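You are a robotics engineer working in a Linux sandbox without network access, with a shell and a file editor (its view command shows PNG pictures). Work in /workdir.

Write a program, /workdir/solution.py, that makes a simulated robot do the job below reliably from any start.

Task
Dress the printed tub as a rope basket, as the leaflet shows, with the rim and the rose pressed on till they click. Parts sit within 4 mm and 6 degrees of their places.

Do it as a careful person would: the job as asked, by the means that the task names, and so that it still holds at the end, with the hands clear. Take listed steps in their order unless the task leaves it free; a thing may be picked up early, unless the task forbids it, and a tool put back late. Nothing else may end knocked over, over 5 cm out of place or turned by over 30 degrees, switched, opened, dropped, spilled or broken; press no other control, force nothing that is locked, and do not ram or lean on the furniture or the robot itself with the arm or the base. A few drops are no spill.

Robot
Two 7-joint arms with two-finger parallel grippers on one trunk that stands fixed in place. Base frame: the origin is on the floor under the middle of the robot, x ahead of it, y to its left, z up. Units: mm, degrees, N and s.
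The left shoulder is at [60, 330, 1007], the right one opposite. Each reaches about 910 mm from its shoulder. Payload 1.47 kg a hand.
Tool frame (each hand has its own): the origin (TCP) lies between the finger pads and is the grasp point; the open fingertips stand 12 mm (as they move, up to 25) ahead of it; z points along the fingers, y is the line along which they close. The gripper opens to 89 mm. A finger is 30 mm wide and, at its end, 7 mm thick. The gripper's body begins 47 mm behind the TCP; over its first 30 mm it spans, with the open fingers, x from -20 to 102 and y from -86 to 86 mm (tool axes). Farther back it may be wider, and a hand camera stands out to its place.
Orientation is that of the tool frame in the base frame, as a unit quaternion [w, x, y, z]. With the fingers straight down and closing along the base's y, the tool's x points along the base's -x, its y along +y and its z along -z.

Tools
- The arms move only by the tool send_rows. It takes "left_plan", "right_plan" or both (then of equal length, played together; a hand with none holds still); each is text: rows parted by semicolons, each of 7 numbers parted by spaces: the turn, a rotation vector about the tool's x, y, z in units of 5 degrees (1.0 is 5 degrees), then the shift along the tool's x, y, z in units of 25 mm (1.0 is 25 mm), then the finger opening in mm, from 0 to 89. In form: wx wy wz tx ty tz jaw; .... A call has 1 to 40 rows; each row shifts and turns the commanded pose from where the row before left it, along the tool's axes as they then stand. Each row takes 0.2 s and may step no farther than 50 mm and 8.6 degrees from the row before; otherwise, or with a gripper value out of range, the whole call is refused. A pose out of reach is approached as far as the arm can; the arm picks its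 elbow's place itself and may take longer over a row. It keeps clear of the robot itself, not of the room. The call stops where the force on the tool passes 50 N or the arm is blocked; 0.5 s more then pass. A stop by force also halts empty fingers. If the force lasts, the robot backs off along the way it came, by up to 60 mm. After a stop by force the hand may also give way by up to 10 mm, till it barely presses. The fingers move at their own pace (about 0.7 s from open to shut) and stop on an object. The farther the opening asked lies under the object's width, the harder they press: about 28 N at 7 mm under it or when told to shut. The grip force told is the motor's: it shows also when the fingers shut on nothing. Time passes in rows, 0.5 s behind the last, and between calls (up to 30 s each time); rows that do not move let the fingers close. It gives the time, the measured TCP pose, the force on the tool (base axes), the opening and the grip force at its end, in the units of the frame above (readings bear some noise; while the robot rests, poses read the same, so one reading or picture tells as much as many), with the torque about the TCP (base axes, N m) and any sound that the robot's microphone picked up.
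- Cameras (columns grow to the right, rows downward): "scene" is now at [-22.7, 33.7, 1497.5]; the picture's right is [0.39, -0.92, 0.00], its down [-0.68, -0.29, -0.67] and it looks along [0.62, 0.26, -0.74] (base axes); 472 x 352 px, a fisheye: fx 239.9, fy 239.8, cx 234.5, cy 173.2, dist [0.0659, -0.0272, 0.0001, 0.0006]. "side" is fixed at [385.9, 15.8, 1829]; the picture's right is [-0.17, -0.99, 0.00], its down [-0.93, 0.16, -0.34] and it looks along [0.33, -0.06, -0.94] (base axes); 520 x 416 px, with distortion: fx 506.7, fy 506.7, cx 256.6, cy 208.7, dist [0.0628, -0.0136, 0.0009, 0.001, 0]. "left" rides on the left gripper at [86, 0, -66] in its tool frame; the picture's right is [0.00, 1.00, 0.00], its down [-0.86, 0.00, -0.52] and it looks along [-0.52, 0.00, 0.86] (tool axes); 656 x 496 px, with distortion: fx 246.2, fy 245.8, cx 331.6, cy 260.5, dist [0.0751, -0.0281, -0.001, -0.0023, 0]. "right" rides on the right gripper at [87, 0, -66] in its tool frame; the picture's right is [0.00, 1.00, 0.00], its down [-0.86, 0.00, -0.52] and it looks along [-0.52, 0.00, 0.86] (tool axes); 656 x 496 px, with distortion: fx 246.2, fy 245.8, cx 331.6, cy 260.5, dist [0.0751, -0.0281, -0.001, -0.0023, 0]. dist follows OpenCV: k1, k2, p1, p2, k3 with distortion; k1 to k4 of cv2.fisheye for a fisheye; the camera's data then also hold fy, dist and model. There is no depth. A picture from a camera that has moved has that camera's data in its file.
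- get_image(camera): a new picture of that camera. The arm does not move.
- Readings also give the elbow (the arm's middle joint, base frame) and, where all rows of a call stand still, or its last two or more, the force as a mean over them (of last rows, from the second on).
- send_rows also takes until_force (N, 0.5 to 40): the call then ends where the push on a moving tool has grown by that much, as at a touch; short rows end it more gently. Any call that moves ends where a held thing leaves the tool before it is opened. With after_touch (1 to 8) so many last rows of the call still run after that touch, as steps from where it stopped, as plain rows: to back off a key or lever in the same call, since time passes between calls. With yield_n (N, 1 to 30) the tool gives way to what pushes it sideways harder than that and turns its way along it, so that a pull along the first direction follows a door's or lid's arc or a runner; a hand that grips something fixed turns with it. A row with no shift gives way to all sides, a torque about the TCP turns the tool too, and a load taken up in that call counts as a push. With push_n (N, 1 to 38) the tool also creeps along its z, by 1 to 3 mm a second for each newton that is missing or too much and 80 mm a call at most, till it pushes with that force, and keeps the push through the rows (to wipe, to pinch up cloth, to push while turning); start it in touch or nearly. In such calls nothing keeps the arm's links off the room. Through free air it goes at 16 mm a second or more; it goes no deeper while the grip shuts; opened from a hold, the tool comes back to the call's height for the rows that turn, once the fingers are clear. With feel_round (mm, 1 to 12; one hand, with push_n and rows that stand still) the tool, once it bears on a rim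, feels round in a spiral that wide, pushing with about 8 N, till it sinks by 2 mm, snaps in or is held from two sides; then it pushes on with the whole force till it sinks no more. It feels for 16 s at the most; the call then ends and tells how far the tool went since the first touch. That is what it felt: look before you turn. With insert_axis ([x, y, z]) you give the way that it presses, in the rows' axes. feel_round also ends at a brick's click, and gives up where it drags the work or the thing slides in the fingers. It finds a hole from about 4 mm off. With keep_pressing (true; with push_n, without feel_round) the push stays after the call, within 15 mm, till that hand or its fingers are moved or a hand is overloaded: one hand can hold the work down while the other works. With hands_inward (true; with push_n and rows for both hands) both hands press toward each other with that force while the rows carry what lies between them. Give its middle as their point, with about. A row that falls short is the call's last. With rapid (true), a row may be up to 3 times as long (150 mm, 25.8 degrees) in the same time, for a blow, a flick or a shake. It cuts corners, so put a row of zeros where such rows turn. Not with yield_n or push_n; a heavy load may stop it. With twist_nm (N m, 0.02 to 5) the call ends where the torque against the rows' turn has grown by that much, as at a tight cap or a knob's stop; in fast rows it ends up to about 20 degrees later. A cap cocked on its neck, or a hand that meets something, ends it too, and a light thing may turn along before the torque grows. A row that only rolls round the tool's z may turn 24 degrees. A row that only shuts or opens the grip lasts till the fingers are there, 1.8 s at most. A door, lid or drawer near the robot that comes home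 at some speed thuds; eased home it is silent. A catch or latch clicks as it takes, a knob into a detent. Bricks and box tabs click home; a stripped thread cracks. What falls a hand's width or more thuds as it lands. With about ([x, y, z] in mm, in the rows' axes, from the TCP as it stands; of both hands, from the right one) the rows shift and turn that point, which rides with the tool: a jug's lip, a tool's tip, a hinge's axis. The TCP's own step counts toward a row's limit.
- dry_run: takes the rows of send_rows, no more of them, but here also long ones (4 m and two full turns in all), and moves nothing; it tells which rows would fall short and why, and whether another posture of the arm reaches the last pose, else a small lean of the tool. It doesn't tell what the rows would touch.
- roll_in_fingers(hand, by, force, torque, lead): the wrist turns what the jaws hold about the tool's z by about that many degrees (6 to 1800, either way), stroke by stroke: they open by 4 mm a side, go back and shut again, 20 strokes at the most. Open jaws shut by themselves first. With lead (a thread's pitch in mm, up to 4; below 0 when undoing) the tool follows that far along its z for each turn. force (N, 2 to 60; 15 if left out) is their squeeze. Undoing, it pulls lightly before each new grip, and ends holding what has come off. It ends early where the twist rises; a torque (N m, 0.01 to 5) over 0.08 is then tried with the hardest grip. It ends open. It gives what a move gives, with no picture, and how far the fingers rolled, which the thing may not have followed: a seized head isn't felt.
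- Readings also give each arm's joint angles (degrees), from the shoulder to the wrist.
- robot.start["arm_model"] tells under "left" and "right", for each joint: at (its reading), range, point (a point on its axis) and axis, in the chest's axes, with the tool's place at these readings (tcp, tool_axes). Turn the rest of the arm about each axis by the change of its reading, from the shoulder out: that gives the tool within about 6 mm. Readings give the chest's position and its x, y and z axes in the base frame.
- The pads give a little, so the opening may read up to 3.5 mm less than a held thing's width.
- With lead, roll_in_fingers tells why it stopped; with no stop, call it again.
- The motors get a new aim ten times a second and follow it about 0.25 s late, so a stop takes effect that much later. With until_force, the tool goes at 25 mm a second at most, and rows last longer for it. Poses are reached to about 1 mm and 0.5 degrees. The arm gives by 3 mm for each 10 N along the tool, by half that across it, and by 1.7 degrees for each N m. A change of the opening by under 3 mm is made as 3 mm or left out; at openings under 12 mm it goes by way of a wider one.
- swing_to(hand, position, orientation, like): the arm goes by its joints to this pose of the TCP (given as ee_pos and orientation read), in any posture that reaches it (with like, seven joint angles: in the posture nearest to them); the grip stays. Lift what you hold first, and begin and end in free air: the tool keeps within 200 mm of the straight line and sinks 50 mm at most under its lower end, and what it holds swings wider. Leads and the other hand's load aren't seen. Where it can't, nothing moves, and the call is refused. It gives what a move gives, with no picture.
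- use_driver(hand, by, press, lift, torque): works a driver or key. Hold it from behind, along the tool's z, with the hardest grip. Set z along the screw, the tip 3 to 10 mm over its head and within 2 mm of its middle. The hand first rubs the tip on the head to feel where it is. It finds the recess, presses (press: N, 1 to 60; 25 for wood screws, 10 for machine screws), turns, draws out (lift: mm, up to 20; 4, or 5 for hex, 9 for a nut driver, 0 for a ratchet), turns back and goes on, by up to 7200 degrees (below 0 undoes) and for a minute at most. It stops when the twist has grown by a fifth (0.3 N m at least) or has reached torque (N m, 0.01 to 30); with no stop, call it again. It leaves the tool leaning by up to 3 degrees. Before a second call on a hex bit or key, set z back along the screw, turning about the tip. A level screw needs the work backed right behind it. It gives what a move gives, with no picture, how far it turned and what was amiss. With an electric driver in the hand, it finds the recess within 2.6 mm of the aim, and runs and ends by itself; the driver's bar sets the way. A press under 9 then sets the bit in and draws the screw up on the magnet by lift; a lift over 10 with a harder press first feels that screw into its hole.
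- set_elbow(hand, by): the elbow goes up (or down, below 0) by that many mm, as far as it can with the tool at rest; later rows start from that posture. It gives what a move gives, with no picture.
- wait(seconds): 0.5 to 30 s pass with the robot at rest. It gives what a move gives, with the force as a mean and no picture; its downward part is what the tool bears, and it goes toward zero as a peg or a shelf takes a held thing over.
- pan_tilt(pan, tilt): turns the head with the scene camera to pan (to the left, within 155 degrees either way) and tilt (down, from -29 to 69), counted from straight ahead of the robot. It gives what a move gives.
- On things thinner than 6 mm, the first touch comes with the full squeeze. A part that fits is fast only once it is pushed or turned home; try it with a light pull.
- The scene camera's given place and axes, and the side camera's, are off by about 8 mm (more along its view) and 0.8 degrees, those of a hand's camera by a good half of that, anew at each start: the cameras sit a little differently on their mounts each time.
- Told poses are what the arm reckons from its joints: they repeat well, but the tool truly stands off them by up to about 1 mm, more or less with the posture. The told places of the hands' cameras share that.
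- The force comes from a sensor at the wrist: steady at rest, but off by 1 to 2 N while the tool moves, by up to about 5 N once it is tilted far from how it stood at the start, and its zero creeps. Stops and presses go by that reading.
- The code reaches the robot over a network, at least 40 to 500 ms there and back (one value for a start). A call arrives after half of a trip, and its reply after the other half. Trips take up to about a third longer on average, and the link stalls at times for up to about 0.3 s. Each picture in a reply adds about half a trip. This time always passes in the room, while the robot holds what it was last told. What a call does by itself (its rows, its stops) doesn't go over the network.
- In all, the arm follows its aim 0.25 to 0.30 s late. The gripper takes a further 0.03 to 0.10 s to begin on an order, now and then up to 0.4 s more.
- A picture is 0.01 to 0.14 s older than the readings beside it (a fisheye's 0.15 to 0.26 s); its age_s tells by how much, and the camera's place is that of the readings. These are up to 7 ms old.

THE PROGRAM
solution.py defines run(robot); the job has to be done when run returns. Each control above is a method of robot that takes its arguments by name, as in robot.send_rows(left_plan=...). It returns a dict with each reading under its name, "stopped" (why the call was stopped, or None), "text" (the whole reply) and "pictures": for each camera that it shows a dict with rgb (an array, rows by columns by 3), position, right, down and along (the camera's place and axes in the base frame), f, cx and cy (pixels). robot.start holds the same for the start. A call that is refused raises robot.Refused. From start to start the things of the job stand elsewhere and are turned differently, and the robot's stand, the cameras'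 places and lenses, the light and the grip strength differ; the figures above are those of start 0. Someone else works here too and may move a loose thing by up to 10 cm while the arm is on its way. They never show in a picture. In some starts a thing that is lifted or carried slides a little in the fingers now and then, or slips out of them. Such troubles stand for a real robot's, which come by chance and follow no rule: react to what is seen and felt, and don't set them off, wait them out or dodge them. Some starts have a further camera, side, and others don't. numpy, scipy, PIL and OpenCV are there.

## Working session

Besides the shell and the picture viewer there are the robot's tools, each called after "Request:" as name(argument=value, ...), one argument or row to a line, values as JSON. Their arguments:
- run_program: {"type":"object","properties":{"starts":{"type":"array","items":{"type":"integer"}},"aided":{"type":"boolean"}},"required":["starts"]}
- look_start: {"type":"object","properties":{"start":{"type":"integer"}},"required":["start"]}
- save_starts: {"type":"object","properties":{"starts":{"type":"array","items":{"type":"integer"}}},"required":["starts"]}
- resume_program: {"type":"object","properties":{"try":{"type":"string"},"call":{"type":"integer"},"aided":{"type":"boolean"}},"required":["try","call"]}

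Start 0 reads:
time: 0.0
left_ee_pos: [435.4, 156.4, 1064.5]
left_orientation: [0.0, 0.001, 1.0, 0.0]
left_contact_force: [0.0, 0.0, 0.0]
left_wrist_torque: [0.0, 0.0, 0.0]
left_gripper_width: 88.8
left_grasp_force: 0.1
left_joint angles: [40.0, -13.2, -13.4, 114.3, -3.1, 78.5, -152.5]
left_elbow: [55.0, 350.0, 1304.1]
right_ee_pos: [432.1, -166.5, 1031.1]
right_orientation: [0.0, 0.001, 1.0, 0.0]
right_contact_force: [0.0, 0.0, 0.0]
right_wrist_torque: [0.0, 0.0, 0.0]
right_gripper_width: 88.8
right_grasp_force: 0.0
right_joint angles: [82.6, -23.4, -49.9, 120.3, -18.3, 76.0, -140.2]
right_elbow: [89.2, -420.1, 1288.8]
chest position: [0.2, -0.3, 1007.1]
chest axes: [[1.0, -0.0004, 0.0], [0.0004, 1.0, 0.0], [0.0, 0.0, 1.0]]
head pan, tilt: [23.0, 47.7]
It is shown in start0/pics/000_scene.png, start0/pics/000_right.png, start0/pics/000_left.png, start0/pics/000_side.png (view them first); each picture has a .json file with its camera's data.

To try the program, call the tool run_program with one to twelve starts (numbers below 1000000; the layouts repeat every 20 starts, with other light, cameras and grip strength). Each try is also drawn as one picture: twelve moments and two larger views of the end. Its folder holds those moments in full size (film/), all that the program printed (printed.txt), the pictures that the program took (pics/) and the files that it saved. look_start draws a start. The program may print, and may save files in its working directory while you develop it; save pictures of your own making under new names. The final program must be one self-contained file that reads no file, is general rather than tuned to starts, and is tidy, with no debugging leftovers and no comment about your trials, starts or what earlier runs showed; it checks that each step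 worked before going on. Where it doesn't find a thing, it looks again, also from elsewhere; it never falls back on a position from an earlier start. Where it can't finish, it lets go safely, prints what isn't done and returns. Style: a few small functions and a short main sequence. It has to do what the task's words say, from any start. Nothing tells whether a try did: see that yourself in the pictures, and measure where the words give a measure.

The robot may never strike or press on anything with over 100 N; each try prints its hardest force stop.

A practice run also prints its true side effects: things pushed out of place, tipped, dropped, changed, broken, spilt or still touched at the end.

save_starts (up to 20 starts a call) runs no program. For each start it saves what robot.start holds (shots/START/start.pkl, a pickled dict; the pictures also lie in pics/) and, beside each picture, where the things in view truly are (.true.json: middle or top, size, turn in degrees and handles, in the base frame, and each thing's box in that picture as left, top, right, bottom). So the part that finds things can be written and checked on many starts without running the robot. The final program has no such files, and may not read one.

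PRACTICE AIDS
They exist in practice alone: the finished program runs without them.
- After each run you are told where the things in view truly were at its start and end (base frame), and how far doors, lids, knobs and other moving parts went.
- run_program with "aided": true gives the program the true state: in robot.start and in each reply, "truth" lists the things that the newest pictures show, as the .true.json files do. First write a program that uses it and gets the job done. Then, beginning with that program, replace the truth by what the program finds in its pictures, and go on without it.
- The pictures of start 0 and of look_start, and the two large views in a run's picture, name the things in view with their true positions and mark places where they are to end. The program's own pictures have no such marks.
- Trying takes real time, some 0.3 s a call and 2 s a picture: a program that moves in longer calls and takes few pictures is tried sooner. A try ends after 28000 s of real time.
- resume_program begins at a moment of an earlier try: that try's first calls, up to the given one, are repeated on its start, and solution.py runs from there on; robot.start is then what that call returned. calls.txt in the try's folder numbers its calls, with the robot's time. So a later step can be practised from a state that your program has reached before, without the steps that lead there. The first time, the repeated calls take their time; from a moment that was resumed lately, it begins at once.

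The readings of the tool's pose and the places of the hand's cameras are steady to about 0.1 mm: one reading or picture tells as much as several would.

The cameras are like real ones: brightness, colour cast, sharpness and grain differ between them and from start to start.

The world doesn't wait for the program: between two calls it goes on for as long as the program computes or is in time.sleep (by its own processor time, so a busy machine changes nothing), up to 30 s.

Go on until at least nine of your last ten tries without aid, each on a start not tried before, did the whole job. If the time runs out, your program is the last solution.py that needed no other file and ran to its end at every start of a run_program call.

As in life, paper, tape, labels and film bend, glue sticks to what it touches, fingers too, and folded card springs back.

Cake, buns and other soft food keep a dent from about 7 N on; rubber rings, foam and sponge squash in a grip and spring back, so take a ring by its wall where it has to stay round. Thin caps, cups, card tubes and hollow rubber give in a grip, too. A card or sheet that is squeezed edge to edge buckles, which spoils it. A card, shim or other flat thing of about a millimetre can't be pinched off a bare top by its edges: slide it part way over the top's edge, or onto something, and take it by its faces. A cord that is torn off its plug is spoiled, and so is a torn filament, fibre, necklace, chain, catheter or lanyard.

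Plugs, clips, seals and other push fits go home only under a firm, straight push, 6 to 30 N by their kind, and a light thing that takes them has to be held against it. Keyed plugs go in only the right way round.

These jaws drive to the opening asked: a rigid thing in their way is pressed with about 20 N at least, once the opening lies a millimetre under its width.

```bash
cd /workdir; ls -laR . | head -60; cat start0/pics/*.json | head -200; nproc; free -g
```

```text
.:
total 16
drwxr-xr-x  4 agent agent 4096 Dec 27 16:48 .
drwxr-xr-x 22 root  root  4096 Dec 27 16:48 ..
drwxr-xr-x  2 agent agent 4096 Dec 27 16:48 pics
drwxr-xr-x  3 agent agent 4096 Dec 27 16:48 start0

./pics:
total 8
drwxr-xr-x 2 agent agent 4096 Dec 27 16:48 .
drwxr-xr-x 4 agent agent 4096 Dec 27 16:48 ..

./start0:
total 12
drwxr-xr-x 3 agent agent 4096 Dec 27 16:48 .
drwxr-xr-x 4 agent agent 4096 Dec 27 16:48 ..
drwxr-xr-x 2 agent agent 4096 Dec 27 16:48 pics

./start0/pics:
total 1408
drwxr-xr-x 2 agent agent   4096 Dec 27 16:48 .
drwxr-xr-x 3 agent agent   4096 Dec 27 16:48 ..
-rw-r--r-- 1 agent agent    274 Jan  1  1970 000_left.json
-rw-r--r-- 1 agent agent 464427 Jan  1  1970 000_left.png
-rw-r--r-- 1 agent agent    275 Jan  1  1970 000_right.json
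-rw-r--r-- 1 agent agent 372773 Jan  1  1970 000_right.png
-rw-r--r-- 1 agent agent    270 Jan  1  1970 000_scene.json
-rw-r--r-- 1 agent agent 268373 Jan  1  1970 000_scene.png
-rw-r--r-- 1 agent agent    272 Jan  1  1970 000_side.json
-rw-r--r-- 1 agent agent 302869 Jan  1  1970 000_side.png
{"position": [348.8, 156.4, 1129.1], "right": [0.0007, 1.0, -0.0002], "down": [0.8559, -0.0005, 0.5171], "along": [0.5171, -0.0006, -0.8559], "f": 246.2, "cx": 331.6, "cy": 260.5, "fy": 245.8, "dist": [0.0751, -0.0281, -0.001, -0.0023, 0], "model": "radial", "age_s": 0.096}{"position": [346.0, -165.5, 1097.6], "right": [0.0014, 1.0, -0.0006], "down": [0.8553, -0.0009, 0.5182], "along": [0.5182, -0.0013, -0.8553], "f": 246.2, "cx": 331.6, "cy": 260.5, "fy": 245.8, "dist": [0.0751, -0.0281, -0.001, -0.0023, 0], "model": "radial", "age_s": 0.095}{"position": [-22.7, 33.7, 1497.5], "right": [0.3905, -0.9206, 0.0], "down": [-0.681, -0.2888, -0.6729], "along": [0.6195, 0.2628, -0.7397], "f": 239.9, "cx": 234.5, "cy": 173.2, "fy": 239.8, "dist": [0.0659, -0.0272, 0.0001, 0.0006], "model": "fisheye", "age_s": 0.189}{"position": [385.9, 15.8, 1829.0], "right": [-0.1683, -0.9857, 0.0], "down": [-0.9288, 0.1586, -0.335], "along": [0.3302, -0.0564, -0.9422], "f": 506.7, "cx": 256.6, "cy": 208.7, "fy": 506.7, "dist": [0.0628, -0.0136, 0.0009, 0.001, 0], "model": "radial", "age_s": 0.116}2
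               total        used        free      shared  buff/cache   available
Mem:               3           0           3           0           0           3
Swap:              0           0           0
```

View /workdir/start0/pics/000_scene.png

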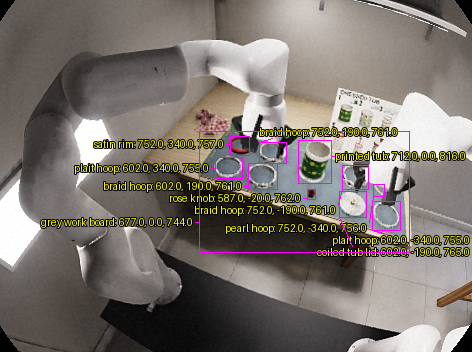

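View /workdir/start0/pics/000_right.png

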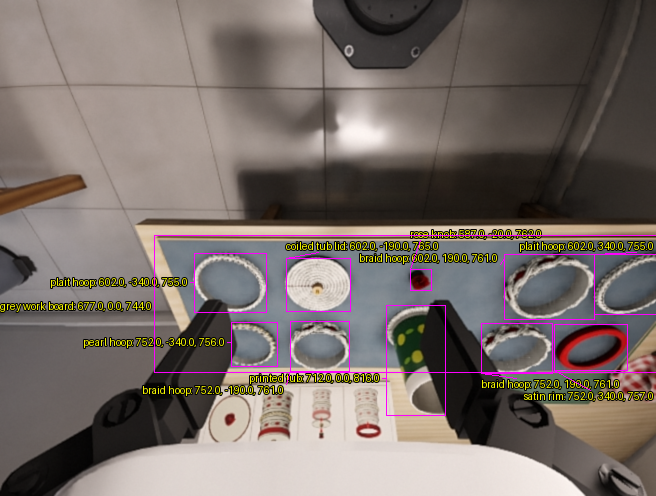

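View /workdir/start0/pics/000_left.png

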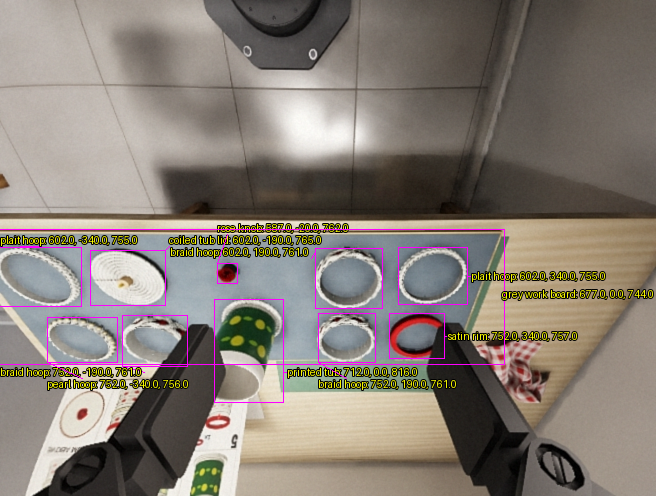

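View /workdir/start0/pics/000_side.png

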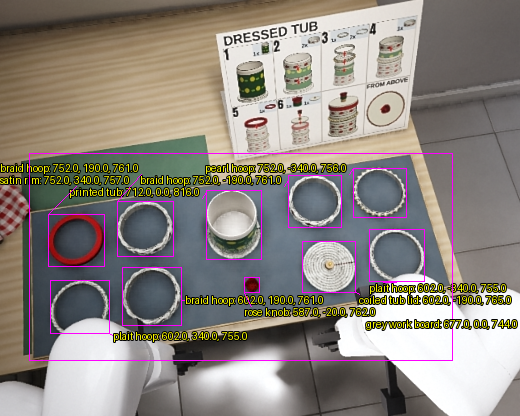

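Request:
save_starts(
  starts=[0,1,2,3,4,5,6,7,8,9,10,11,12,13,14,15,16,17,18,19],
)

```text
shots/0: start.pkl, pics/000_scene.true.json, pics/000_right.true.json, pics/000_left.true.json, pics/000_side.true.json
shots/1: start.pkl, pics/000_scene.true.json, pics/000_right.true.json, pics/000_left.true.json, pics/000_side.true.json
shots/2: start.pkl, pics/000_scene.true.json, pics/000_right.true.json, pics/000_left.true.json, pics/000_side.true.json
shots/3: start.pkl, pics/000_scene.true.json, pics/000_right.true.json, pics/000_left.true.json, pics/000_side.true.json
shots/4: start.pkl, pics/000_scene.true.json, pics/000_right.true.json, pics/000_left.true.json, pics/000_side.true.json
shots/5: start.pkl, pics/000_scene.true.json, pics/000_right.true.json, pics/000_left.true.json, pics/000_side.true.json
shots/6: start.pkl, pics/000_scene.true.json, pics/000_right.true.json, pics/000_left.true.json, pics/000_side.true.json
shots/7: start.pkl, pics/000_scene.true.json, pics/000_right.true.json, pics/000_left.true.json, pics/000_side.true.json
shots/8: start.pkl, pics/000_scene.true.json, pics/000_right.true.json, pics/000_left.true.json, pics/000_side.true.json
shots/9: start.pkl, pics/000_scene.true.json, pics/000_right.true.json, pics/000_left.true.json, pics/000_side.true.json
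shots/10: start.pkl, pics/000_scene.true.json, pics/000_right.true.json, pics/000_left.true.json, pics/000_side.true.json
shots/11: start.pkl, pics/000_scene.true.json, pics/000_right.true.json, pics/000_left.true.json, pics/000_side.true.json
shots/12: start.pkl, pics/000_scene.true.json, pics/000_right.true.json, pics/000_left.true.json, pics/000_side.true.json
shots/13: start.pkl, pics/000_scene.true.json, pics/000_right.true.json, pics/000_left.true.json, pics/000_side.true.json
shots/14: start.pkl, pics/000_scene.true.json, pics/000_right.true.json, pics/000_left.true.json, pics/000_side.true.json
shots/15: start.pkl, pics/000_scene.true.json, pics/000_right.true.json, pics/000_left.true.json, pics/000_side.true.json
shots/16: start.pkl, pics/000_scene.true.json, pics/000_right.true.json, pics/000_left.true.json, pics/000_side.true.json
shots/17: start.pkl, pics/000_scene.true.json, pics/000_right.true.json, pics/000_left.true.json, pics/000_side.true.json
shots/18: start.pkl, pics/000_scene.true.json, pics/000_right.true.json, pics/000_left.true.json, pics/000_side.true.json
shots/19: start.pkl, pics/000_scene.true.json, pics/000_right.true.json, pics/000_left.true.json, pics/000_side.true.json
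```

```bash
cd /workdir; ls shots/0 shots/0/pics; cat shots/0/pics/000_side.true.json; echo; python3 -c "
import pickle
s=pickle.load(open('shots/0/start.pkl','rb'))
for k,v in s.items():
    if k=='pictures':
        for c,p in v.items(): print(c,{kk:(vv if kk!='rgb' else vv.shape) for kk,vv in p.items()})
    else: print(k,repr(v))
"; python3 -V; python3 -c "import cv2,scipy,numpy;print(cv2.__version__,scipy.__version__,numpy.__version__)"; pip list 2>/dev/null
```

```text
shots/0:
pics
start.pkl

shots/0/pics:
000_left.json
000_left.png
000_left.true.json
000_right.json
000_right.png
000_right.true.json
000_scene.json
000_scene.png
000_scene.true.json
000_side.json
000_side.png
000_side.true.json
{"time_s": 0.0, "things": [{"name": "printed tub", "centre": [712.0, 0.0, 816.0], "size": [119.0, 119.0, 135.0], "yaw": -90.0, "tilt": 0, "foot_top_z": [749.0, 884.0], "box": [206, 190, 261, 259]}, {"name": "braid hoop", "centre": [602.0, 190.0, 761.0], "size": [117.0, 117.0, 25.0], "yaw": -90.0, "tilt": 0, "foot_top_z": [749.0, 774.0], "box": [122, 267, 181, 325]}, {"name": "braid hoop", "centre": [752.0, -190.0, 761.0], "size": [117.0, 117.0, 25.0], "yaw": -90.0, "tilt": 0, "foot_top_z": [749.0, 774.0], "box": [288, 175, 341, 227]}, {"name": "plait hoop", "centre": [602.0, 340.0, 755.0], "size": [117.0, 117.0, 12.0], "yaw": -90.0, "tilt": 0, "foot_top_z": [749.0, 761.0], "box": [50, 280, 109, 333]}, {"name": "pearl hoop", "centre": [752.0, -340.0, 756.0], "size": [117.0, 117.0, 14.0], "yaw": -90.0, "tilt": 0, "foot_top_z": [749.0, 763.0], "box": [353, 168, 406, 217]}, {"name": "plait hoop", "centre": [602.0, -340.0, 755.0], "size": [117.0, 117.0, 12.0], "yaw": -90.0, "tilt": 0, "foot_top_z": [749.0, 761.0], "box": [369, 229, 424, 281]}, {"name": "braid hoop", "centre": [752.0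, 190.0, 761.0], "size": [117.0, 117.0, 25.0], "yaw": -90.0, "tilt": 0, "foot_top_z": [749.0, 774.0], "box": [117, 201, 173, 256]}, {"name": "coiled tub lid", "centre": [602.0, -190.0, 765.0], "size": [112.0, 112.0, 32.0], "yaw": -90.0, "tilt": 0, "foot_top_z": [749.0, 781.0], "box": [302, 241, 355, 292]}, {"name": "satin rim", "centre": [752.0, 340.0, 757.0], "size": [115.0, 115.0, 16.0], "yaw": -90.0, "tilt": 0, "foot_top_z": [749.0, 765.0], "box": [48, 214, 104, 266]}, {"name": "rose knob", "centre": [587.0, -20.0, 762.0], "size": [32.0, 32.0, 27.0], "yaw": -90.0, "tilt": 0, "foot_top_z": [749.0, 776.0], "box": [244, 277, 259, 292]}, {"name": "grey work board", "centre": [677.0, 0.0, 744.0], "size": [880.0, 320.0, 9.0], "yaw": -90.0, "tilt": 0, "foot_top_z": [740.0, 749.0], "box": [29, 153, 452, 360]}]}
stopped None
text 'time: 0.0\nleft_ee_pos: [435.4, 156.4, 1064.5]\nleft_orientation: [0.0, 0.001, 1.0, 0.0]\nleft_contact_force: [0.0, 0.0, 0.0]\nleft_wrist_torque: [0.0, 0.0, 0.0]\nleft_gripper_width: 88.8\nleft_grasp_force: 0.1\nleft_joint angles: [40.0, -13.2, -13.4, 114.3, -3.1, 78.5, -152.5]\nleft_elbow: [55.0, 350.0, 1304.1]\nright_ee_pos: [432.1, -166.5, 1031.1]\nright_orientation: [0.0, 0.001, 1.0, 0.0]\nright_contact_force: [0.0, 0.0, 0.0]\nright_wrist_torque: [0.0, 0.0, 0.0]\nright_gripper_width: 88.8\nright_grasp_force: 0.0\nright_joint angles: [82.6, -23.4, -49.9, 120.3, -18.3, 76.0, -140.2]\nright_elbow: [89.2, -420.1, 1288.8]\nchest position: [0.2, -0.3, 1007.1]\nchest axes: [[1.0, -0.0004, 0.0], [0.0004, 1.0, 0.0], [0.0, 0.0, 1.0]]\nhead pan, tilt: [23.0, 47.7]'
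time 0.0
left_ee_pos [435.4, 156.4, 1064.5]
left_orientation [0.0, 0.001, 1.0, 0.0]
left_contact_force [0.0, 0.0, 0.0]
left_wrist_torque [0.0, 0.0, 0.0]
left_gripper_width 88.8
left_grasp_force 0.1
left_joint angles [40.0, -13.2, -13.4, 114.3, -3.1, 78.5, -152.5]
left_elbow [55.0, 350.0, 1304.1]
right_ee_pos [432.1, -166.5, 1031.1]
right_orientation [0.0, 0.001, 1.0, 0.0]
right_contact_force [0.0, 0.0, 0.0]
right_wrist_torque [0.0, 0.0, 0.0]
right_gripper_width 88.8
right_grasp_force 0.0
right_joint angles [82.6, -23.4, -49.9, 120.3, -18.3, 76.0, -140.2]
right_elbow [89.2, -420.1, 1288.8]
chest position [0.2, -0.3, 1007.1]
chest axes [[1.0, -0.0004, 0.0], [0.0004, 1.0, 0.0], [0.0, 0.0, 1.0]]
head pan, tilt [23.0, 47.7]
scene {'position': array([ -22.7,   33.7, 1497.5]), 'right': array([ 0.3905, -0.9206,  0.    ]), 'down': array([-0.681 , -0.2888, -0.6729]), 'along': array([ 0.6195,  0.2628, -0.7397]), 'f': 239.9, 'cx': 234.5, 'cy': 173.2, 'fy': 239.8, 'dist': array([ 0.0659, -0.0272,  0.0001,  0.0006]), 'model': 'fisheye', 'age_s': 0.189, 'rgb': (352, 472, 3)}
right {'position': array([ 346. , -165.5, 1097.6]), 'right': array([ 1.4e-03,  1.0e+00, -6.0e-04]), 'down': array([ 0.8553, -0.0009,  0.5182]), 'along': array([ 0.5182, -0.0013, -0.8553]), 'f': 246.2, 'cx': 331.6, 'cy': 260.5, 'fy': 245.8, 'dist': array([ 0.0751, -0.0281, -0.001 , -0.0023,  0.    ]), 'model': 'radial', 'age_s': 0.095, 'rgb': (496, 656, 3)}
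left {'position': array([ 348.8,  156.4, 1129.1]), 'right': array([ 7.e-04,  1.e+00, -2.e-04]), 'down': array([ 8.559e-01, -5.000e-04,  5.171e-01]), 'along': array([ 5.171e-01, -6.000e-04, -8.559e-01]), 'f': 246.2, 'cx': 331.6, 'cy': 260.5, 'fy': 245.8, 'dist': array([ 0.0751, -0.0281, -0.001 , -0.0023,  0.    ]), 'model': 'radial', 'age_s': 0.096, 'rgb': (496, 656, 3)}
side {'position': array([ 385.9,   15.8, 1829. ]), 'right': array([-0.1683, -0.9857,  0.    ]), 'down': array([-0.9288,  0.1586, -0.335 ]), 'along': array([ 0.3302, -0.0564, -0.9422]), 'f': 506.7, 'cx': 256.6, 'cy': 208.7, 'fy': 506.7, 'dist': array([ 0.0628, -0.0136,  0.0009,  0.001 ,  0.    ]), 'model': 'radial', 'age_s': 0.116, 'rgb': (416, 520, 3)}
arm_model {'left': {'at': [40.05, -13.15, -13.45, 114.35, -3.11, 78.52, -152.46], 'range': [[-175.0, 175.0], [-116.0, 118.0], [-175.0, 175.0], [-3.0, 181.0], [-175.0, 175.0], [-95.0, 178.0], [-175.0, 175.0]], 'point': [[60.0, 330.0, 0.0], [60.0, 330.0, 0.0], [9.0, 372.9, 285.3], [54.9, 350.3, 296.9], [368.0, 191.5, 304.3], [368.0, 191.5, 304.3], [435.3, 156.4, 207.3]], 'axis': [[0.0, 0.0, -1.0], [0.6434, 0.7655, 0.0], [0.1742, -0.1464, -0.9738], [0.4525, 0.8902, -0.0529], [-0.8686, 0.4534, 0.1998], [0.4627, 0.8865, 0.0002], [0.0007, -0.0006, 1.0]], 'slides': [False, False, False, False, False, False, False], 'tcp': [435.2, 156.5, 57.5], 'tool_axes': [[-1.0, 0.0005, 0.0007], [0.0005, 1.0, 0.0006], [-0.0007, 0.0006, -1.0]]}, 'right': {'at': [82.62, -23.42, -49.91, 120.3, -18.26, 75.98, -140.23], 'range': [[-175.0, 175.0], [-116.0, 118.0], [-175.0, 175.0], [-3.0, 181.0], [-175.0, 175.0], [-95.0, 178.0], [-175.0, 175.0]], 'point': [[60.0, -330.0, 0.0], [60.0, -330.0, 0.0], [45.0, -445.5, 268.9], [88.9, -419.9, 282.3], [373.7, -214.9, 270.8], [373.7, -214.9, 270.8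], [432.2, -166.3, 173.8]], 'axis': [[0.0, 0.0, 1.0], [-0.9917, 0.1285, 0.0], [-0.0511, -0.3942, 0.9176], [-0.5484, 0.7789, 0.3041], [0.7464, 0.62, -0.242], [-0.639, 0.7692, 0.0001], [0.0002, 0.0003, -1.0]], 'slides': [False, False, False, False, False, False, False], 'tcp': [432.2, -166.2, 24.0], 'tool_axes': [[-1.0, 0.001, -0.0002], [0.001, 1.0, 0.0003], [0.0002, 0.0003, -1.0]]}}
Python 3.13.15
4.12.0 1.16.1 2.3.5
```

```bash
cd /workdir; cat > /tmp/summ.py <<'E'
import json,glob,pickle
for s in range(20):
    st=pickle.load(open(f'shots/{s}/start.pkl','rb'))
    T={}
    for f in glob.glob(f'shots/{s}/pics/*.true.json'):
        for t in json.load(open(f))['things']:
            T[(t['name'],tuple(t['centre']))]=t
    print('START',s,list(st['pictures']),st['left_ee_pos'],st['right_ee_pos'],st['chest position'],st['head pan, tilt'],[st['pictures'][c]['rgb'].shape for c in st['pictures']])
    for k in sorted(T):
        t=T[k]
        print('   ',t['name'],t['centre'],t['size'],t['yaw'],t['foot_top_z'],{a:b for a,b in t.items() if a not in('name','centre','size','yaw','foot_top_z','box','tilt')} or '')
E
python3 /tmp/summ.py | head -130
```

```text
START 0 ['scene', 'right', 'left', 'side'] [435.4, 156.4, 1064.5] [432.1, -166.5, 1031.1] [0.2, -0.3, 1007.1] [23.0, 47.7] [(352, 472, 3), (496, 656, 3), (496, 656, 3), (416, 520, 3)]
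    braid hoop [602.0, 190.0, 761.0] [117.0, 117.0, 25.0] -90.0 [749.0, 774.0] 
    braid hoop [752.0, -190.0, 761.0] [117.0, 117.0, 25.0] -90.0 [749.0, 774.0] 
    braid hoop [752.0, 190.0, 761.0] [117.0, 117.0, 25.0] -90.0 [749.0, 774.0] 
    coiled tub lid [602.0, -190.0, 765.0] [112.0, 112.0, 32.0] -90.0 [749.0, 781.0] 
    grey work board [677.0, 0.0, 744.0] [880.0, 320.0, 9.0] -90.0 [740.0, 749.0] 
    pearl hoop [752.0, -340.0, 756.0] [117.0, 117.0, 14.0] -90.0 [749.0, 763.0] 
    plait hoop [602.0, -340.0, 755.0] [117.0, 117.0, 12.0] -90.0 [749.0, 761.0] 
    plait hoop [602.0, 340.0, 755.0] [117.0, 117.0, 12.0] -90.0 [749.0, 761.0] 
    printed tub [712.0, 0.0, 816.0] [119.0, 119.0, 135.0] -90.0 [749.0, 884.0] 
    rose knob [587.0, -20.0, 762.0] [32.0, 32.0, 27.0] -90.0 [749.0, 776.0] 
    satin rim [752.0, 340.0, 757.0] [115.0, 115.0, 16.0] -90.0 [749.0, 765.0] 
START 1 ['scene', 'right', 'left', 'side'] [353.0, 602.0, 1099.5] [371.2, -124.8, 1113.4] [0.1, 0.1, 1007.2] [7.6, 51.3] [(352, 472, 3), (496, 656, 3), (496, 656, 3), (416, 520, 3)]
    braid hoop [602.0, 190.0, 761.0] [117.0, 117.0, 25.0] -90.0 [749.0, 774.0] 
    braid hoop [752.0, -190.0, 761.0] [117.0, 117.0, 25.0] -90.0 [749.0, 774.0] 
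    braid hoop [752.0, 190.0, 761.0] [117.0, 117.0, 25.0] -90.0 [749.0, 774.0] 
    coiled tub lid [602.0, -190.0, 765.0] [112.0, 112.0, 32.0] -90.0 [749.0, 781.0] 
    pearl hoop [752.0, -340.0, 756.0] [117.0, 117.0, 14.0] -90.0 [749.0, 763.0] 
    plait hoop [602.0, -340.0, 755.0] [117.0, 117.0, 12.0] -90.0 [749.0, 761.0] 
    plait hoop [602.0, 340.0, 755.0] [117.0, 117.0, 12.0] -90.0 [749.0, 761.0] 
    printed tub [712.0, 0.0, 816.0] [119.0, 119.0, 135.0] -90.0 [749.0, 884.0] 
    rose knob [587.0, -20.0, 762.0] [32.0, 32.0, 27.0] -90.0 [749.0, 776.0] 
    satin rim [752.0, 340.0, 757.0] [115.0, 115.0, 16.0] -90.0 [749.0, 765.0] 
START 2 ['scene', 'right', 'left', 'side'] [365.8, 139.3, 1094.9] [438.1, -147.9, 1065.5] [0.2, -0.1, 1007.1] [13.1, 56.6] [(352, 472, 3), (496, 656, 3), (496, 656, 3), (416, 520, 3)]
    braid hoop [602.0, 190.0, 761.0] [117.0, 117.0, 25.0] -90.0 [749.0, 774.0] 
    braid hoop [752.0, -190.0, 761.0] [117.0, 117.0, 25.0] -90.0 [749.0, 774.0] 
    braid hoop [752.0, 190.0, 761.0] [117.0, 117.0, 25.0] -90.0 [749.0, 774.0] 
    coiled tub lid [602.0, -190.0, 765.0] [112.0, 112.0, 32.0] -90.0 [749.0, 781.0] 
    grey work board [677.0, 0.0, 744.0] [880.0, 320.0, 9.0] -90.0 [740.0, 749.0] 
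    pearl hoop [752.0, -340.0, 756.0] [117.0, 117.0, 14.0] -90.0 [749.0, 763.0] 
    plait hoop [602.0, -340.0, 755.0] [117.0, 117.0, 12.0] -90.0 [749.0, 761.0] 
    plait hoop [602.0, 340.0, 755.0] [117.0, 117.0, 12.0] -90.0 [749.0, 761.0] 
    printed tub [712.0, 0.0, 816.0] [119.0, 119.0, 135.0] -90.0 [749.0, 884.0] 
    rose knob [587.0, -20.0, 762.0] [32.0, 32.0, 27.0] -90.0 [749.0, 776.0] 
    satin rim [752.0, 340.0, 757.0] [115.0, 115.0, 16.0] -90.0 [749.0, 765.0] 
START 3 ['scene', 'right', 'left', 'side'] [353.5, 602.8, 1123.0] [368.4, -133.0, 1092.0] [-0.1, -0.2, 1006.9] [9.2, 50.5] [(352, 472, 3), (496, 656, 3), (496, 656, 3), (416, 520, 3)]
    braid hoop [602.0, 190.0, 761.0] [117.0, 117.0, 25.0] -90.0 [749.0, 774.0] 
    braid hoop [752.0, -190.0, 761.0] [117.0, 117.0, 25.0] -90.0 [749.0, 774.0] 
    braid hoop [752.0, 190.0, 761.0] [117.0, 117.0, 25.0] -90.0 [749.0, 774.0] 
    coiled tub lid [602.0, -190.0, 765.0] [112.0, 112.0, 32.0] -90.0 [749.0, 781.0] 
    pearl hoop [752.0, -340.0, 756.0] [117.0, 117.0, 14.0] -90.0 [749.0, 763.0] 
    plait hoop [602.0, -340.0, 755.0] [117.0, 117.0, 12.0] -90.0 [749.0, 761.0] 
    plait hoop [602.0, 340.0, 755.0] [117.0, 117.0, 12.0] -90.0 [749.0, 761.0] 
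    printed tub [712.0, 0.0, 816.0] [119.0, 119.0, 135.0] -90.0 [749.0, 884.0] 
    rose knob [587.0, -20.0, 762.0] [32.0, 32.0, 27.0] -90.0 [749.0, 776.0] 
    satin rim [752.0, 340.0, 757.0] [115.0, 115.0, 16.0] -90.0 [749.0, 765.0] 
START 4 ['scene', 'right', 'left', 'side'] [422.4, 189.0, 1056.6] [343.7, -188.4, 1124.1] [-0.0, 0.1, 1007.0] [22.1, 60.2] [(352, 472, 3), (496, 656, 3), (496, 656, 3), (416, 520, 3)]
    braid hoop [602.0, 190.0, 761.0] [117.0, 117.0, 25.0] -90.0 [749.0, 774.0] 
    braid hoop [752.0, -190.0, 761.0] [117.0, 117.0, 25.0] -90.0 [749.0, 774.0] 
    braid hoop [752.0, 190.0, 761.0] [117.0, 117.0, 25.0] -90.0 [749.0, 774.0] 
    coiled tub lid [602.0, -190.0, 765.0] [112.0, 112.0, 32.0] -90.0 [749.0, 781.0] 
    grey work board [677.0, 0.0, 744.0] [880.0, 320.0, 9.0] -90.0 [740.0, 749.0] 
    pearl hoop [752.0, -340.0, 756.0] [117.0, 117.0, 14.0] -90.0 [749.0, 763.0] 
    plait hoop [602.0, -340.0, 755.0] [117.0, 117.0, 12.0] -90.0 [749.0, 761.0] 
    plait hoop [602.0, 340.0, 755.0] [117.0, 117.0, 12.0] -90.0 [749.0, 761.0] 
    printed tub [712.0, 0.0, 816.0] [119.0, 119.0, 135.0] -90.0 [749.0, 884.0] 
    rose knob [587.0, -20.0, 762.0] [32.0, 32.0, 27.0] -90.0 [749.0, 776.0] 
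    satin rim [752.0, 340.0, 757.0] [115.0, 115.0, 16.0] -90.0 [749.0, 765.0] 
START 5 ['scene', 'right', 'left', 'side'] [372.6, 120.7, 1113.1] [371.4, -123.3, 1121.5] [0.1, 0.0, 1007.0] [12.6, 50.3] [(352, 472, 3), (496, 656, 3), (496, 656, 3), (416, 520, 3)]
    braid hoop [602.0, 190.0, 761.0] [117.0, 117.0, 25.0] -90.0 [749.0, 774.0] 
    braid hoop [752.0, -190.0, 761.0] [117.0, 117.0, 25.0] -90.0 [749.0, 774.0] 
    braid hoop [752.0, 190.0, 761.0] [117.0, 117.0, 25.0] -90.0 [749.0, 774.0] 
    coiled tub lid [602.0, -190.0, 765.0] [112.0, 112.0, 32.0] -90.0 [749.0, 781.0] 
    pearl hoop [752.0, -340.0, 756.0] [117.0, 117.0, 14.0] -90.0 [749.0, 763.0] 
    plait hoop [602.0, -340.0, 755.0] [117.0, 117.0, 12.0] -90.0 [749.0, 761.0] 
    plait hoop [602.0, 340.0, 755.0] [117.0, 117.0, 12.0] -90.0 [749.0, 761.0] 
    printed tub [712.0, 0.0, 816.0] [119.0, 119.0, 135.0] -90.0 [749.0, 884.0] 
    rose knob [587.0, -20.0, 762.0] [32.0, 32.0, 27.0] -90.0 [749.0, 776.0] 
    satin rim [752.0, 340.0, 757.0] [115.0, 115.0, 16.0] -90.0 [749.0, 765.0] 
START 6 ['scene', 'right', 'left', 'side'] [424.2, 186.1, 1070.5] [433.9, -160.8, 1064.6] [0.1, 0.1, 1007.1] [-22.2, 45.0] [(352, 472, 3), (496, 656, 3), (496, 656, 3), (416, 520, 3)]
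    braid hoop [602.0, 190.0, 761.0] [117.0, 117.0, 25.0] -90.0 [749.0, 774.0] 
    braid hoop [752.0, -190.0, 761.0] [117.0, 117.0, 25.0] -90.0 [749.0, 774.0] 
    braid hoop [752.0, 190.0, 761.0] [117.0, 117.0, 25.0] -90.0 [749.0, 774.0] 
    coiled tub lid [602.0, -190.0, 765.0] [112.0, 112.0, 32.0] -90.0 [749.0, 781.0] 
    grey work board [677.0, 0.0, 744.0] [880.0, 320.0, 9.0] -90.0 [740.0, 749.0] 
    pearl hoop [752.0, -340.0, 756.0] [117.0, 117.0, 14.0] -90.0 [749.0, 763.0] 
    plait hoop [602.0, -340.0, 755.0] [117.0, 117.0, 12.0] -90.0 [749.0, 761.0] 
    plait hoop [602.0, 340.0, 755.0] [117.0, 117.0, 12.0] -90.0 [749.0, 761.0] 
    printed tub [712.0, 0.0, 816.0] [119.0, 119.0, 135.0] -90.0 [749.0, 884.0] 
    rose knob [587.0, -20.0, 762.0] [32.0, 32.0, 27.0] -90.0 [749.0, 776.0] 
    satin rim [752.0, 340.0, 757.0] [115.0, 115.0, 16.0] -90.0 [749.0, 765.0] 
START 7 ['scene', 'right', 'left', 'side'] [430.8, 170.3, 1026.4] [353.0, -603.0, 1123.9] [-0.1, 0.1, 1007.1] [6.5, 55.3] [(352, 472, 3), (496, 656, 3), (496, 656, 3), (416, 520, 3)]
    braid hoop [602.0, 190.0, 761.0] [117.0, 117.0, 25.0] -90.0 [749.0, 774.0] 
    braid hoop [752.0, -190.0, 761.0] [117.0, 117.0, 25.0] -90.0 [749.0, 774.0] 
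    braid hoop [752.0, 190.0, 761.0] [117.0, 117.0, 25.0] -90.0 [749.0, 774.0] 
    coiled tub lid [602.0, -190.0, 765.0] [112.0, 112.0, 32.0] -90.0 [749.0, 781.0] 
    grey work board [677.0, 0.0, 744.0] [880.0, 320.0, 9.0] -90.0 [740.0, 749.0] 
    pearl hoop [752.0, -340.0, 756.0] [117.0, 117.0, 14.0] -90.0 [749.0, 763.0] 
    plait hoop [602.0, -340.0, 755.0] [117.0, 117.0, 12.0] -90.0 [749.0, 761.0] 
    plait hoop [602.0, 340.0, 755.0] [117.0, 117.0, 12.0] -90.0 [749.0, 761.0] 
    printed tub [712.0, 0.0, 816.0] [119.0, 119.0, 135.0] -90.0 [749.0, 884.0] 
    rose knob [587.0, -20.0, 762.0] [32.0, 32.0, 27.0] -90.0 [749.0, 776.0] 
    satin rim [752.0, 340.0, 757.0] [115.0, 115.0, 16.0] -90.0 [749.0, 765.0] 
START 8 ['scene', 'right', 'left', 'side'] [353.3, 602.7, 1125.1] [409.4, -215.3, 1059.8] [0.0, 0.0, 1007.1] [-17.2, 40.4] [(352, 472, 3), (496, 656, 3), (496, 656, 3), (416, 520, 3)]
    braid hoop [602.0, 190.0, 761.0] [117.0, 117.0, 25.0] -90.0 [749.0, 774.0] 
    braid hoop [752.0, -190.0, 761.0] [117.0, 117.0, 25.0] -90.0 [749.0, 774.0] 
    braid hoop [752.0, 190.0, 761.0] [117.0, 117.0, 25.0] -90.0 [749.0, 774.0] 
    coiled tub lid [602.0, -190.0, 765.0] [112.0, 112.0, 32.0] -90.0 [749.0, 781.0] 
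    pearl hoop [752.0, -340.0, 756.0] [117.0, 117.0, 14.0] -90.0 [749.0, 763.0] 
    plait hoop [602.0, -340.0, 755.0] [117.0, 117.0, 12.0] -90.0 [749.0, 761.0] 
    plait hoop [602.0, 340.0, 755.0] [117.0, 117.0, 12.0] -90.0 [749.0, 761.0] 
    printed tub [712.0, 0.0, 816.0] [119.0, 119.0, 135.0] -90.0 [749.0, 884.0] 
    rose knob [587.0, -20.0, 762.0] [32.0, 32.0, 27.0] -90.0 [749.0, 776.0] 
    satin rim [752.0, 340.0, 757.0] [115.0, 115.0, 16.0] -90.0 [749.0, 765.0] 
START 9 ['scene', 'right', 'left', 'side'] [420.0, 194.4, 1082.2] [433.4, -162.9, 1074.3] [-0.0, -0.2, 1006.9] [-14.1, 30.6] [(352, 472, 3), (496, 656, 3), (496, 656, 3), (416, 520, 3)]
    braid hoop [602.0, 190.0, 761.0] [117.0, 117.0, 25.0] -90.0 [749.0, 774.0] 
    braid hoop [752.0, -190.0, 761.0] [117.0, 117.0, 25.0] -90.0 [749.0, 774.0] 
    braid hoop [752.0, 190.0, 761.0] [117.0, 117.0, 25.0] -90.0 [749.0, 774.0] 
    coiled tub lid [602.0, -190.0, 765.0] [112.0, 112.0, 32.0] -90.0 [749.0, 781.0] 
    grey work board [677.0, 0.0, 744.0] [880.0, 320.0, 9.0] -90.0 [740.0, 749.0] 
    pearl hoop [752.0, -340.0, 756.0] [117.0, 117.0, 14.0] -90.0 [749.0, 763.0] 
    plait hoop [602.0, -340.0, 755.0] [117.0, 117.0, 12.0] -90.0 [749.0, 761.0] 
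    plait hoop [602.0, 340.0, 755.0] [117.0, 117.0, 12.0] -90.0 [749.0, 761.0] 
    printed tub [712.0, 0.0, 816.0] [119.0, 119.0, 135.0] -90.0 [749.0, 884.0] 
    rose knob [587.0, -20.0, 762.0] [32.0, 32.0, 27.0] -90.0 [749.0, 776.0] 
    satin rim [752.0, 340.0, 757.0] [115.0, 115.0, 16.0] -90.0 [749.0, 765.0] 
START 10 ['scene', 'right', 'left', 'side'] [369.7, 129.6, 1116.3] [431.0, -169.4, 1075.6] [-0.1, 0.1, 1006.9] [-11.4, 58.3] [(352, 472, 3), (496, 656, 3), (496, 656, 3), (416, 520, 3)]
    braid hoop [602.0, 190.0, 761.0] [117.0, 117.0, 25.0] -90.0 [749.0, 774.0] 
    braid hoop [752.0, -190.0, 761.0] [117.0, 117.0, 25.0] -90.0 [749.0, 774.0] 
    braid hoop [752.0, 190.0, 761.0] [117.0, 117.0, 25.0] -90.0 [749.0, 774.0] 
    coiled tub lid [602.0, -190.0, 765.0] [112.0, 112.0, 32.0] -90.0 [749.0, 781.0] 
    grey work board [677.0, 0.0, 744.0] [880.0, 320.0, 9.0] -90.0 [740.0, 749.0] 
    pearl hoop [752.0, -340.0, 756.0] [117.0, 117.0, 14.0] -90.0 [749.0, 763.0] 
    plait hoop [602.0, -340.0, 755.0] [117.0, 117.0, 12.0] -90.0 [749.0, 761.0] 
    plait hoop [602.0, 340.0, 755.0] [117.0, 117.0, 12.0] -90.0 [749.0, 761.0] 
    printed tub [712.0, 0.0, 816.0] [119.0, 119.0, 135.0] -90.0 [749.0, 884.0] 
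    rose knob [587.0, -20.0, 762.0] [32.0, 32.0, 27.0] -90.0 [749.0, 776.0] 
    satin rim [752.0, 340.0, 757.0] [115.0, 115.0, 16.0] -90.0 [749.0, 765.0] 
START 11 ['scene', 'right', 'left', 'side'] [352.9, 603.0, 1046.2] [353.6, -603.0, 1122.4] [-0.1, -0.2, 1007.1] [10.0, 47.9] [(352, 472, 3), (496, 656, 3), (496, 656, 3), (416, 520, 3)]
    braid hoop [602.0, 190.0, 761.0] [117.0, 117.0, 25.0] -90.0 [749.0, 774.0] 
```

```bash
cd /workdir; mkdir -p v; python3 -c "
import cv2,numpy as np
ims=[cv2.imread(f'shots/{s}/pics/000_side.png') for s in range(20)]
print([None if i is None else i.shape for i in ims])
im=cv2.imread('shots/0/pics/000_side.png')[0:190,205:435]
cv2.imwrite('v/leaf.png',cv2.resize(im,None,fx=5,fy=5,interpolation=cv2.INTER_CUBIC))
"
```

```text
[(416, 520, 3), (416, 520, 3), (416, 520, 3), (416, 520, 3), (416, 520, 3), (416, 520, 3), (416, 520, 3), (416, 520, 3), (416, 520, 3), (416, 520, 3), (416, 520, 3), (416, 520, 3), (416, 520, 3), (416, 520, 3), (416, 520, 3), (416, 520, 3), (416, 520, 3), (416, 520, 3), (416, 520, 3), (416, 520, 3)]
```

View /workdir/v/leaf.png

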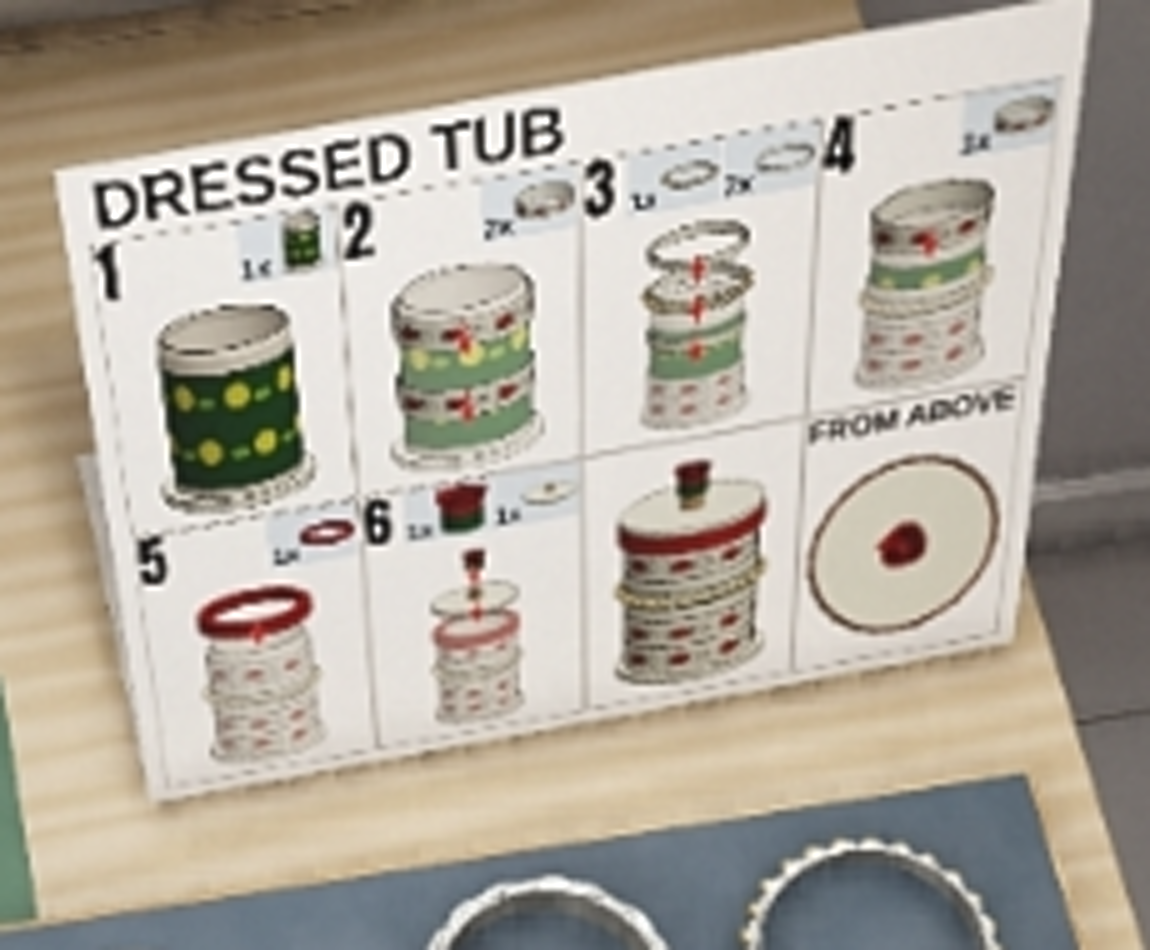

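```bash
cd /workdir; python3 /tmp/summ.py | grep -v START | sort | uniq -c; python3 /tmp/summ.py | grep START | cut -c1-140 | tail -9; python3 -c "
import cv2,numpy as np
ims=[cv2.resize(cv2.imread(f'shots/{s}/pics/000_side.png'),None,fx=.75,fy=.75,interpolation=cv2.INTER_AREA) for s in range(20)]
cv2.imwrite('v/sides.png',np.vstack([np.hstack(ims[i*5:i*5+5]) for i in range(4)]))
"
```

```text
     20     braid hoop [602.0, 190.0, 761.0] [117.0, 117.0, 25.0] -90.0 [749.0, 774.0] 
     20     braid hoop [752.0, -190.0, 761.0] [117.0, 117.0, 25.0] -90.0 [749.0, 774.0] 
     20     braid hoop [752.0, 190.0, 761.0] [117.0, 117.0, 25.0] -90.0 [749.0, 774.0] 
     20     coiled tub lid [602.0, -190.0, 765.0] [112.0, 112.0, 32.0] -90.0 [749.0, 781.0] 
     12     grey work board [677.0, 0.0, 744.0] [880.0, 320.0, 9.0] -90.0 [740.0, 749.0] 
     20     pearl hoop [752.0, -340.0, 756.0] [117.0, 117.0, 14.0] -90.0 [749.0, 763.0] 
     20     plait hoop [602.0, -340.0, 755.0] [117.0, 117.0, 12.0] -90.0 [749.0, 761.0] 
     20     plait hoop [602.0, 340.0, 755.0] [117.0, 117.0, 12.0] -90.0 [749.0, 761.0] 
     20     printed tub [712.0, 0.0, 816.0] [119.0, 119.0, 135.0] -90.0 [749.0, 884.0] 
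     20     rose knob [587.0, -20.0, 762.0] [32.0, 32.0, 27.0] -90.0 [749.0, 776.0] 
     20     satin rim [752.0, 340.0, 757.0] [115.0, 115.0, 16.0] -90.0 [749.0, 765.0] 
START 11 ['scene', 'right', 'left', 'side'] [352.9, 603.0, 1046.2] [353.6, -603.0, 1122.4] [-0.1, -0.2, 1007.1] [10.0, 47.9] [(352, 472, 3),
START 12 ['scene', 'right', 'left', 'side'] [373.8, 116.8, 1073.2] [410.0, -214.3, 1043.6] [-0.2, 0.0, 1006.9] [2.2, 46.5] [(352, 472, 3), (
START 13 ['scene', 'right', 'left', 'side'] [372.9, 118.2, 1084.6] [437.2, -152.9, 1045.2] [-0.1, 0.1, 1007.0] [5.4, 58.7] [(352, 472, 3), (
START 14 ['scene', 'right', 'left', 'side'] [353.6, 602.5, 1033.9] [433.7, -162.0, 1058.1] [0.0, -0.0, 1007.0] [4.5, 46.5] [(352, 472, 3), (
START 15 ['scene', 'right', 'left', 'side'] [369.9, 127.8, 1099.2] [431.4, -167.9, 1051.3] [-0.1, 0.1, 1006.9] [6.1, 56.2] [(352, 472, 3), (
START 16 ['scene', 'right', 'left', 'side'] [367.7, 135.2, 1132.8] [418.7, -197.5, 1079.2] [0.1, 0.1, 1007.1] [-2.8, 57.2] [(352, 472, 3), (
START 17 ['scene', 'right', 'left', 'side'] [416.0, 202.4, 1063.8] [419.9, -194.7, 1054.9] [0.1, 0.1, 1006.8] [-0.5, 45.5] [(352, 472, 3), (
START 18 ['scene', 'right', 'left', 'side'] [353.3, 169.3, 1098.3] [344.6, -185.0, 1135.3] [0.0, -0.1, 1006.9] [4.4, 61.9] [(352, 472, 3), (
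START 19 ['scene', 'right', 'left', 'side'] [441.0, 139.4, 1062.1] [362.4, -148.7, 1109.7] [-0.1, 0.0, 1006.9] [-7.0, 45.4] [(352, 472, 3), 
```

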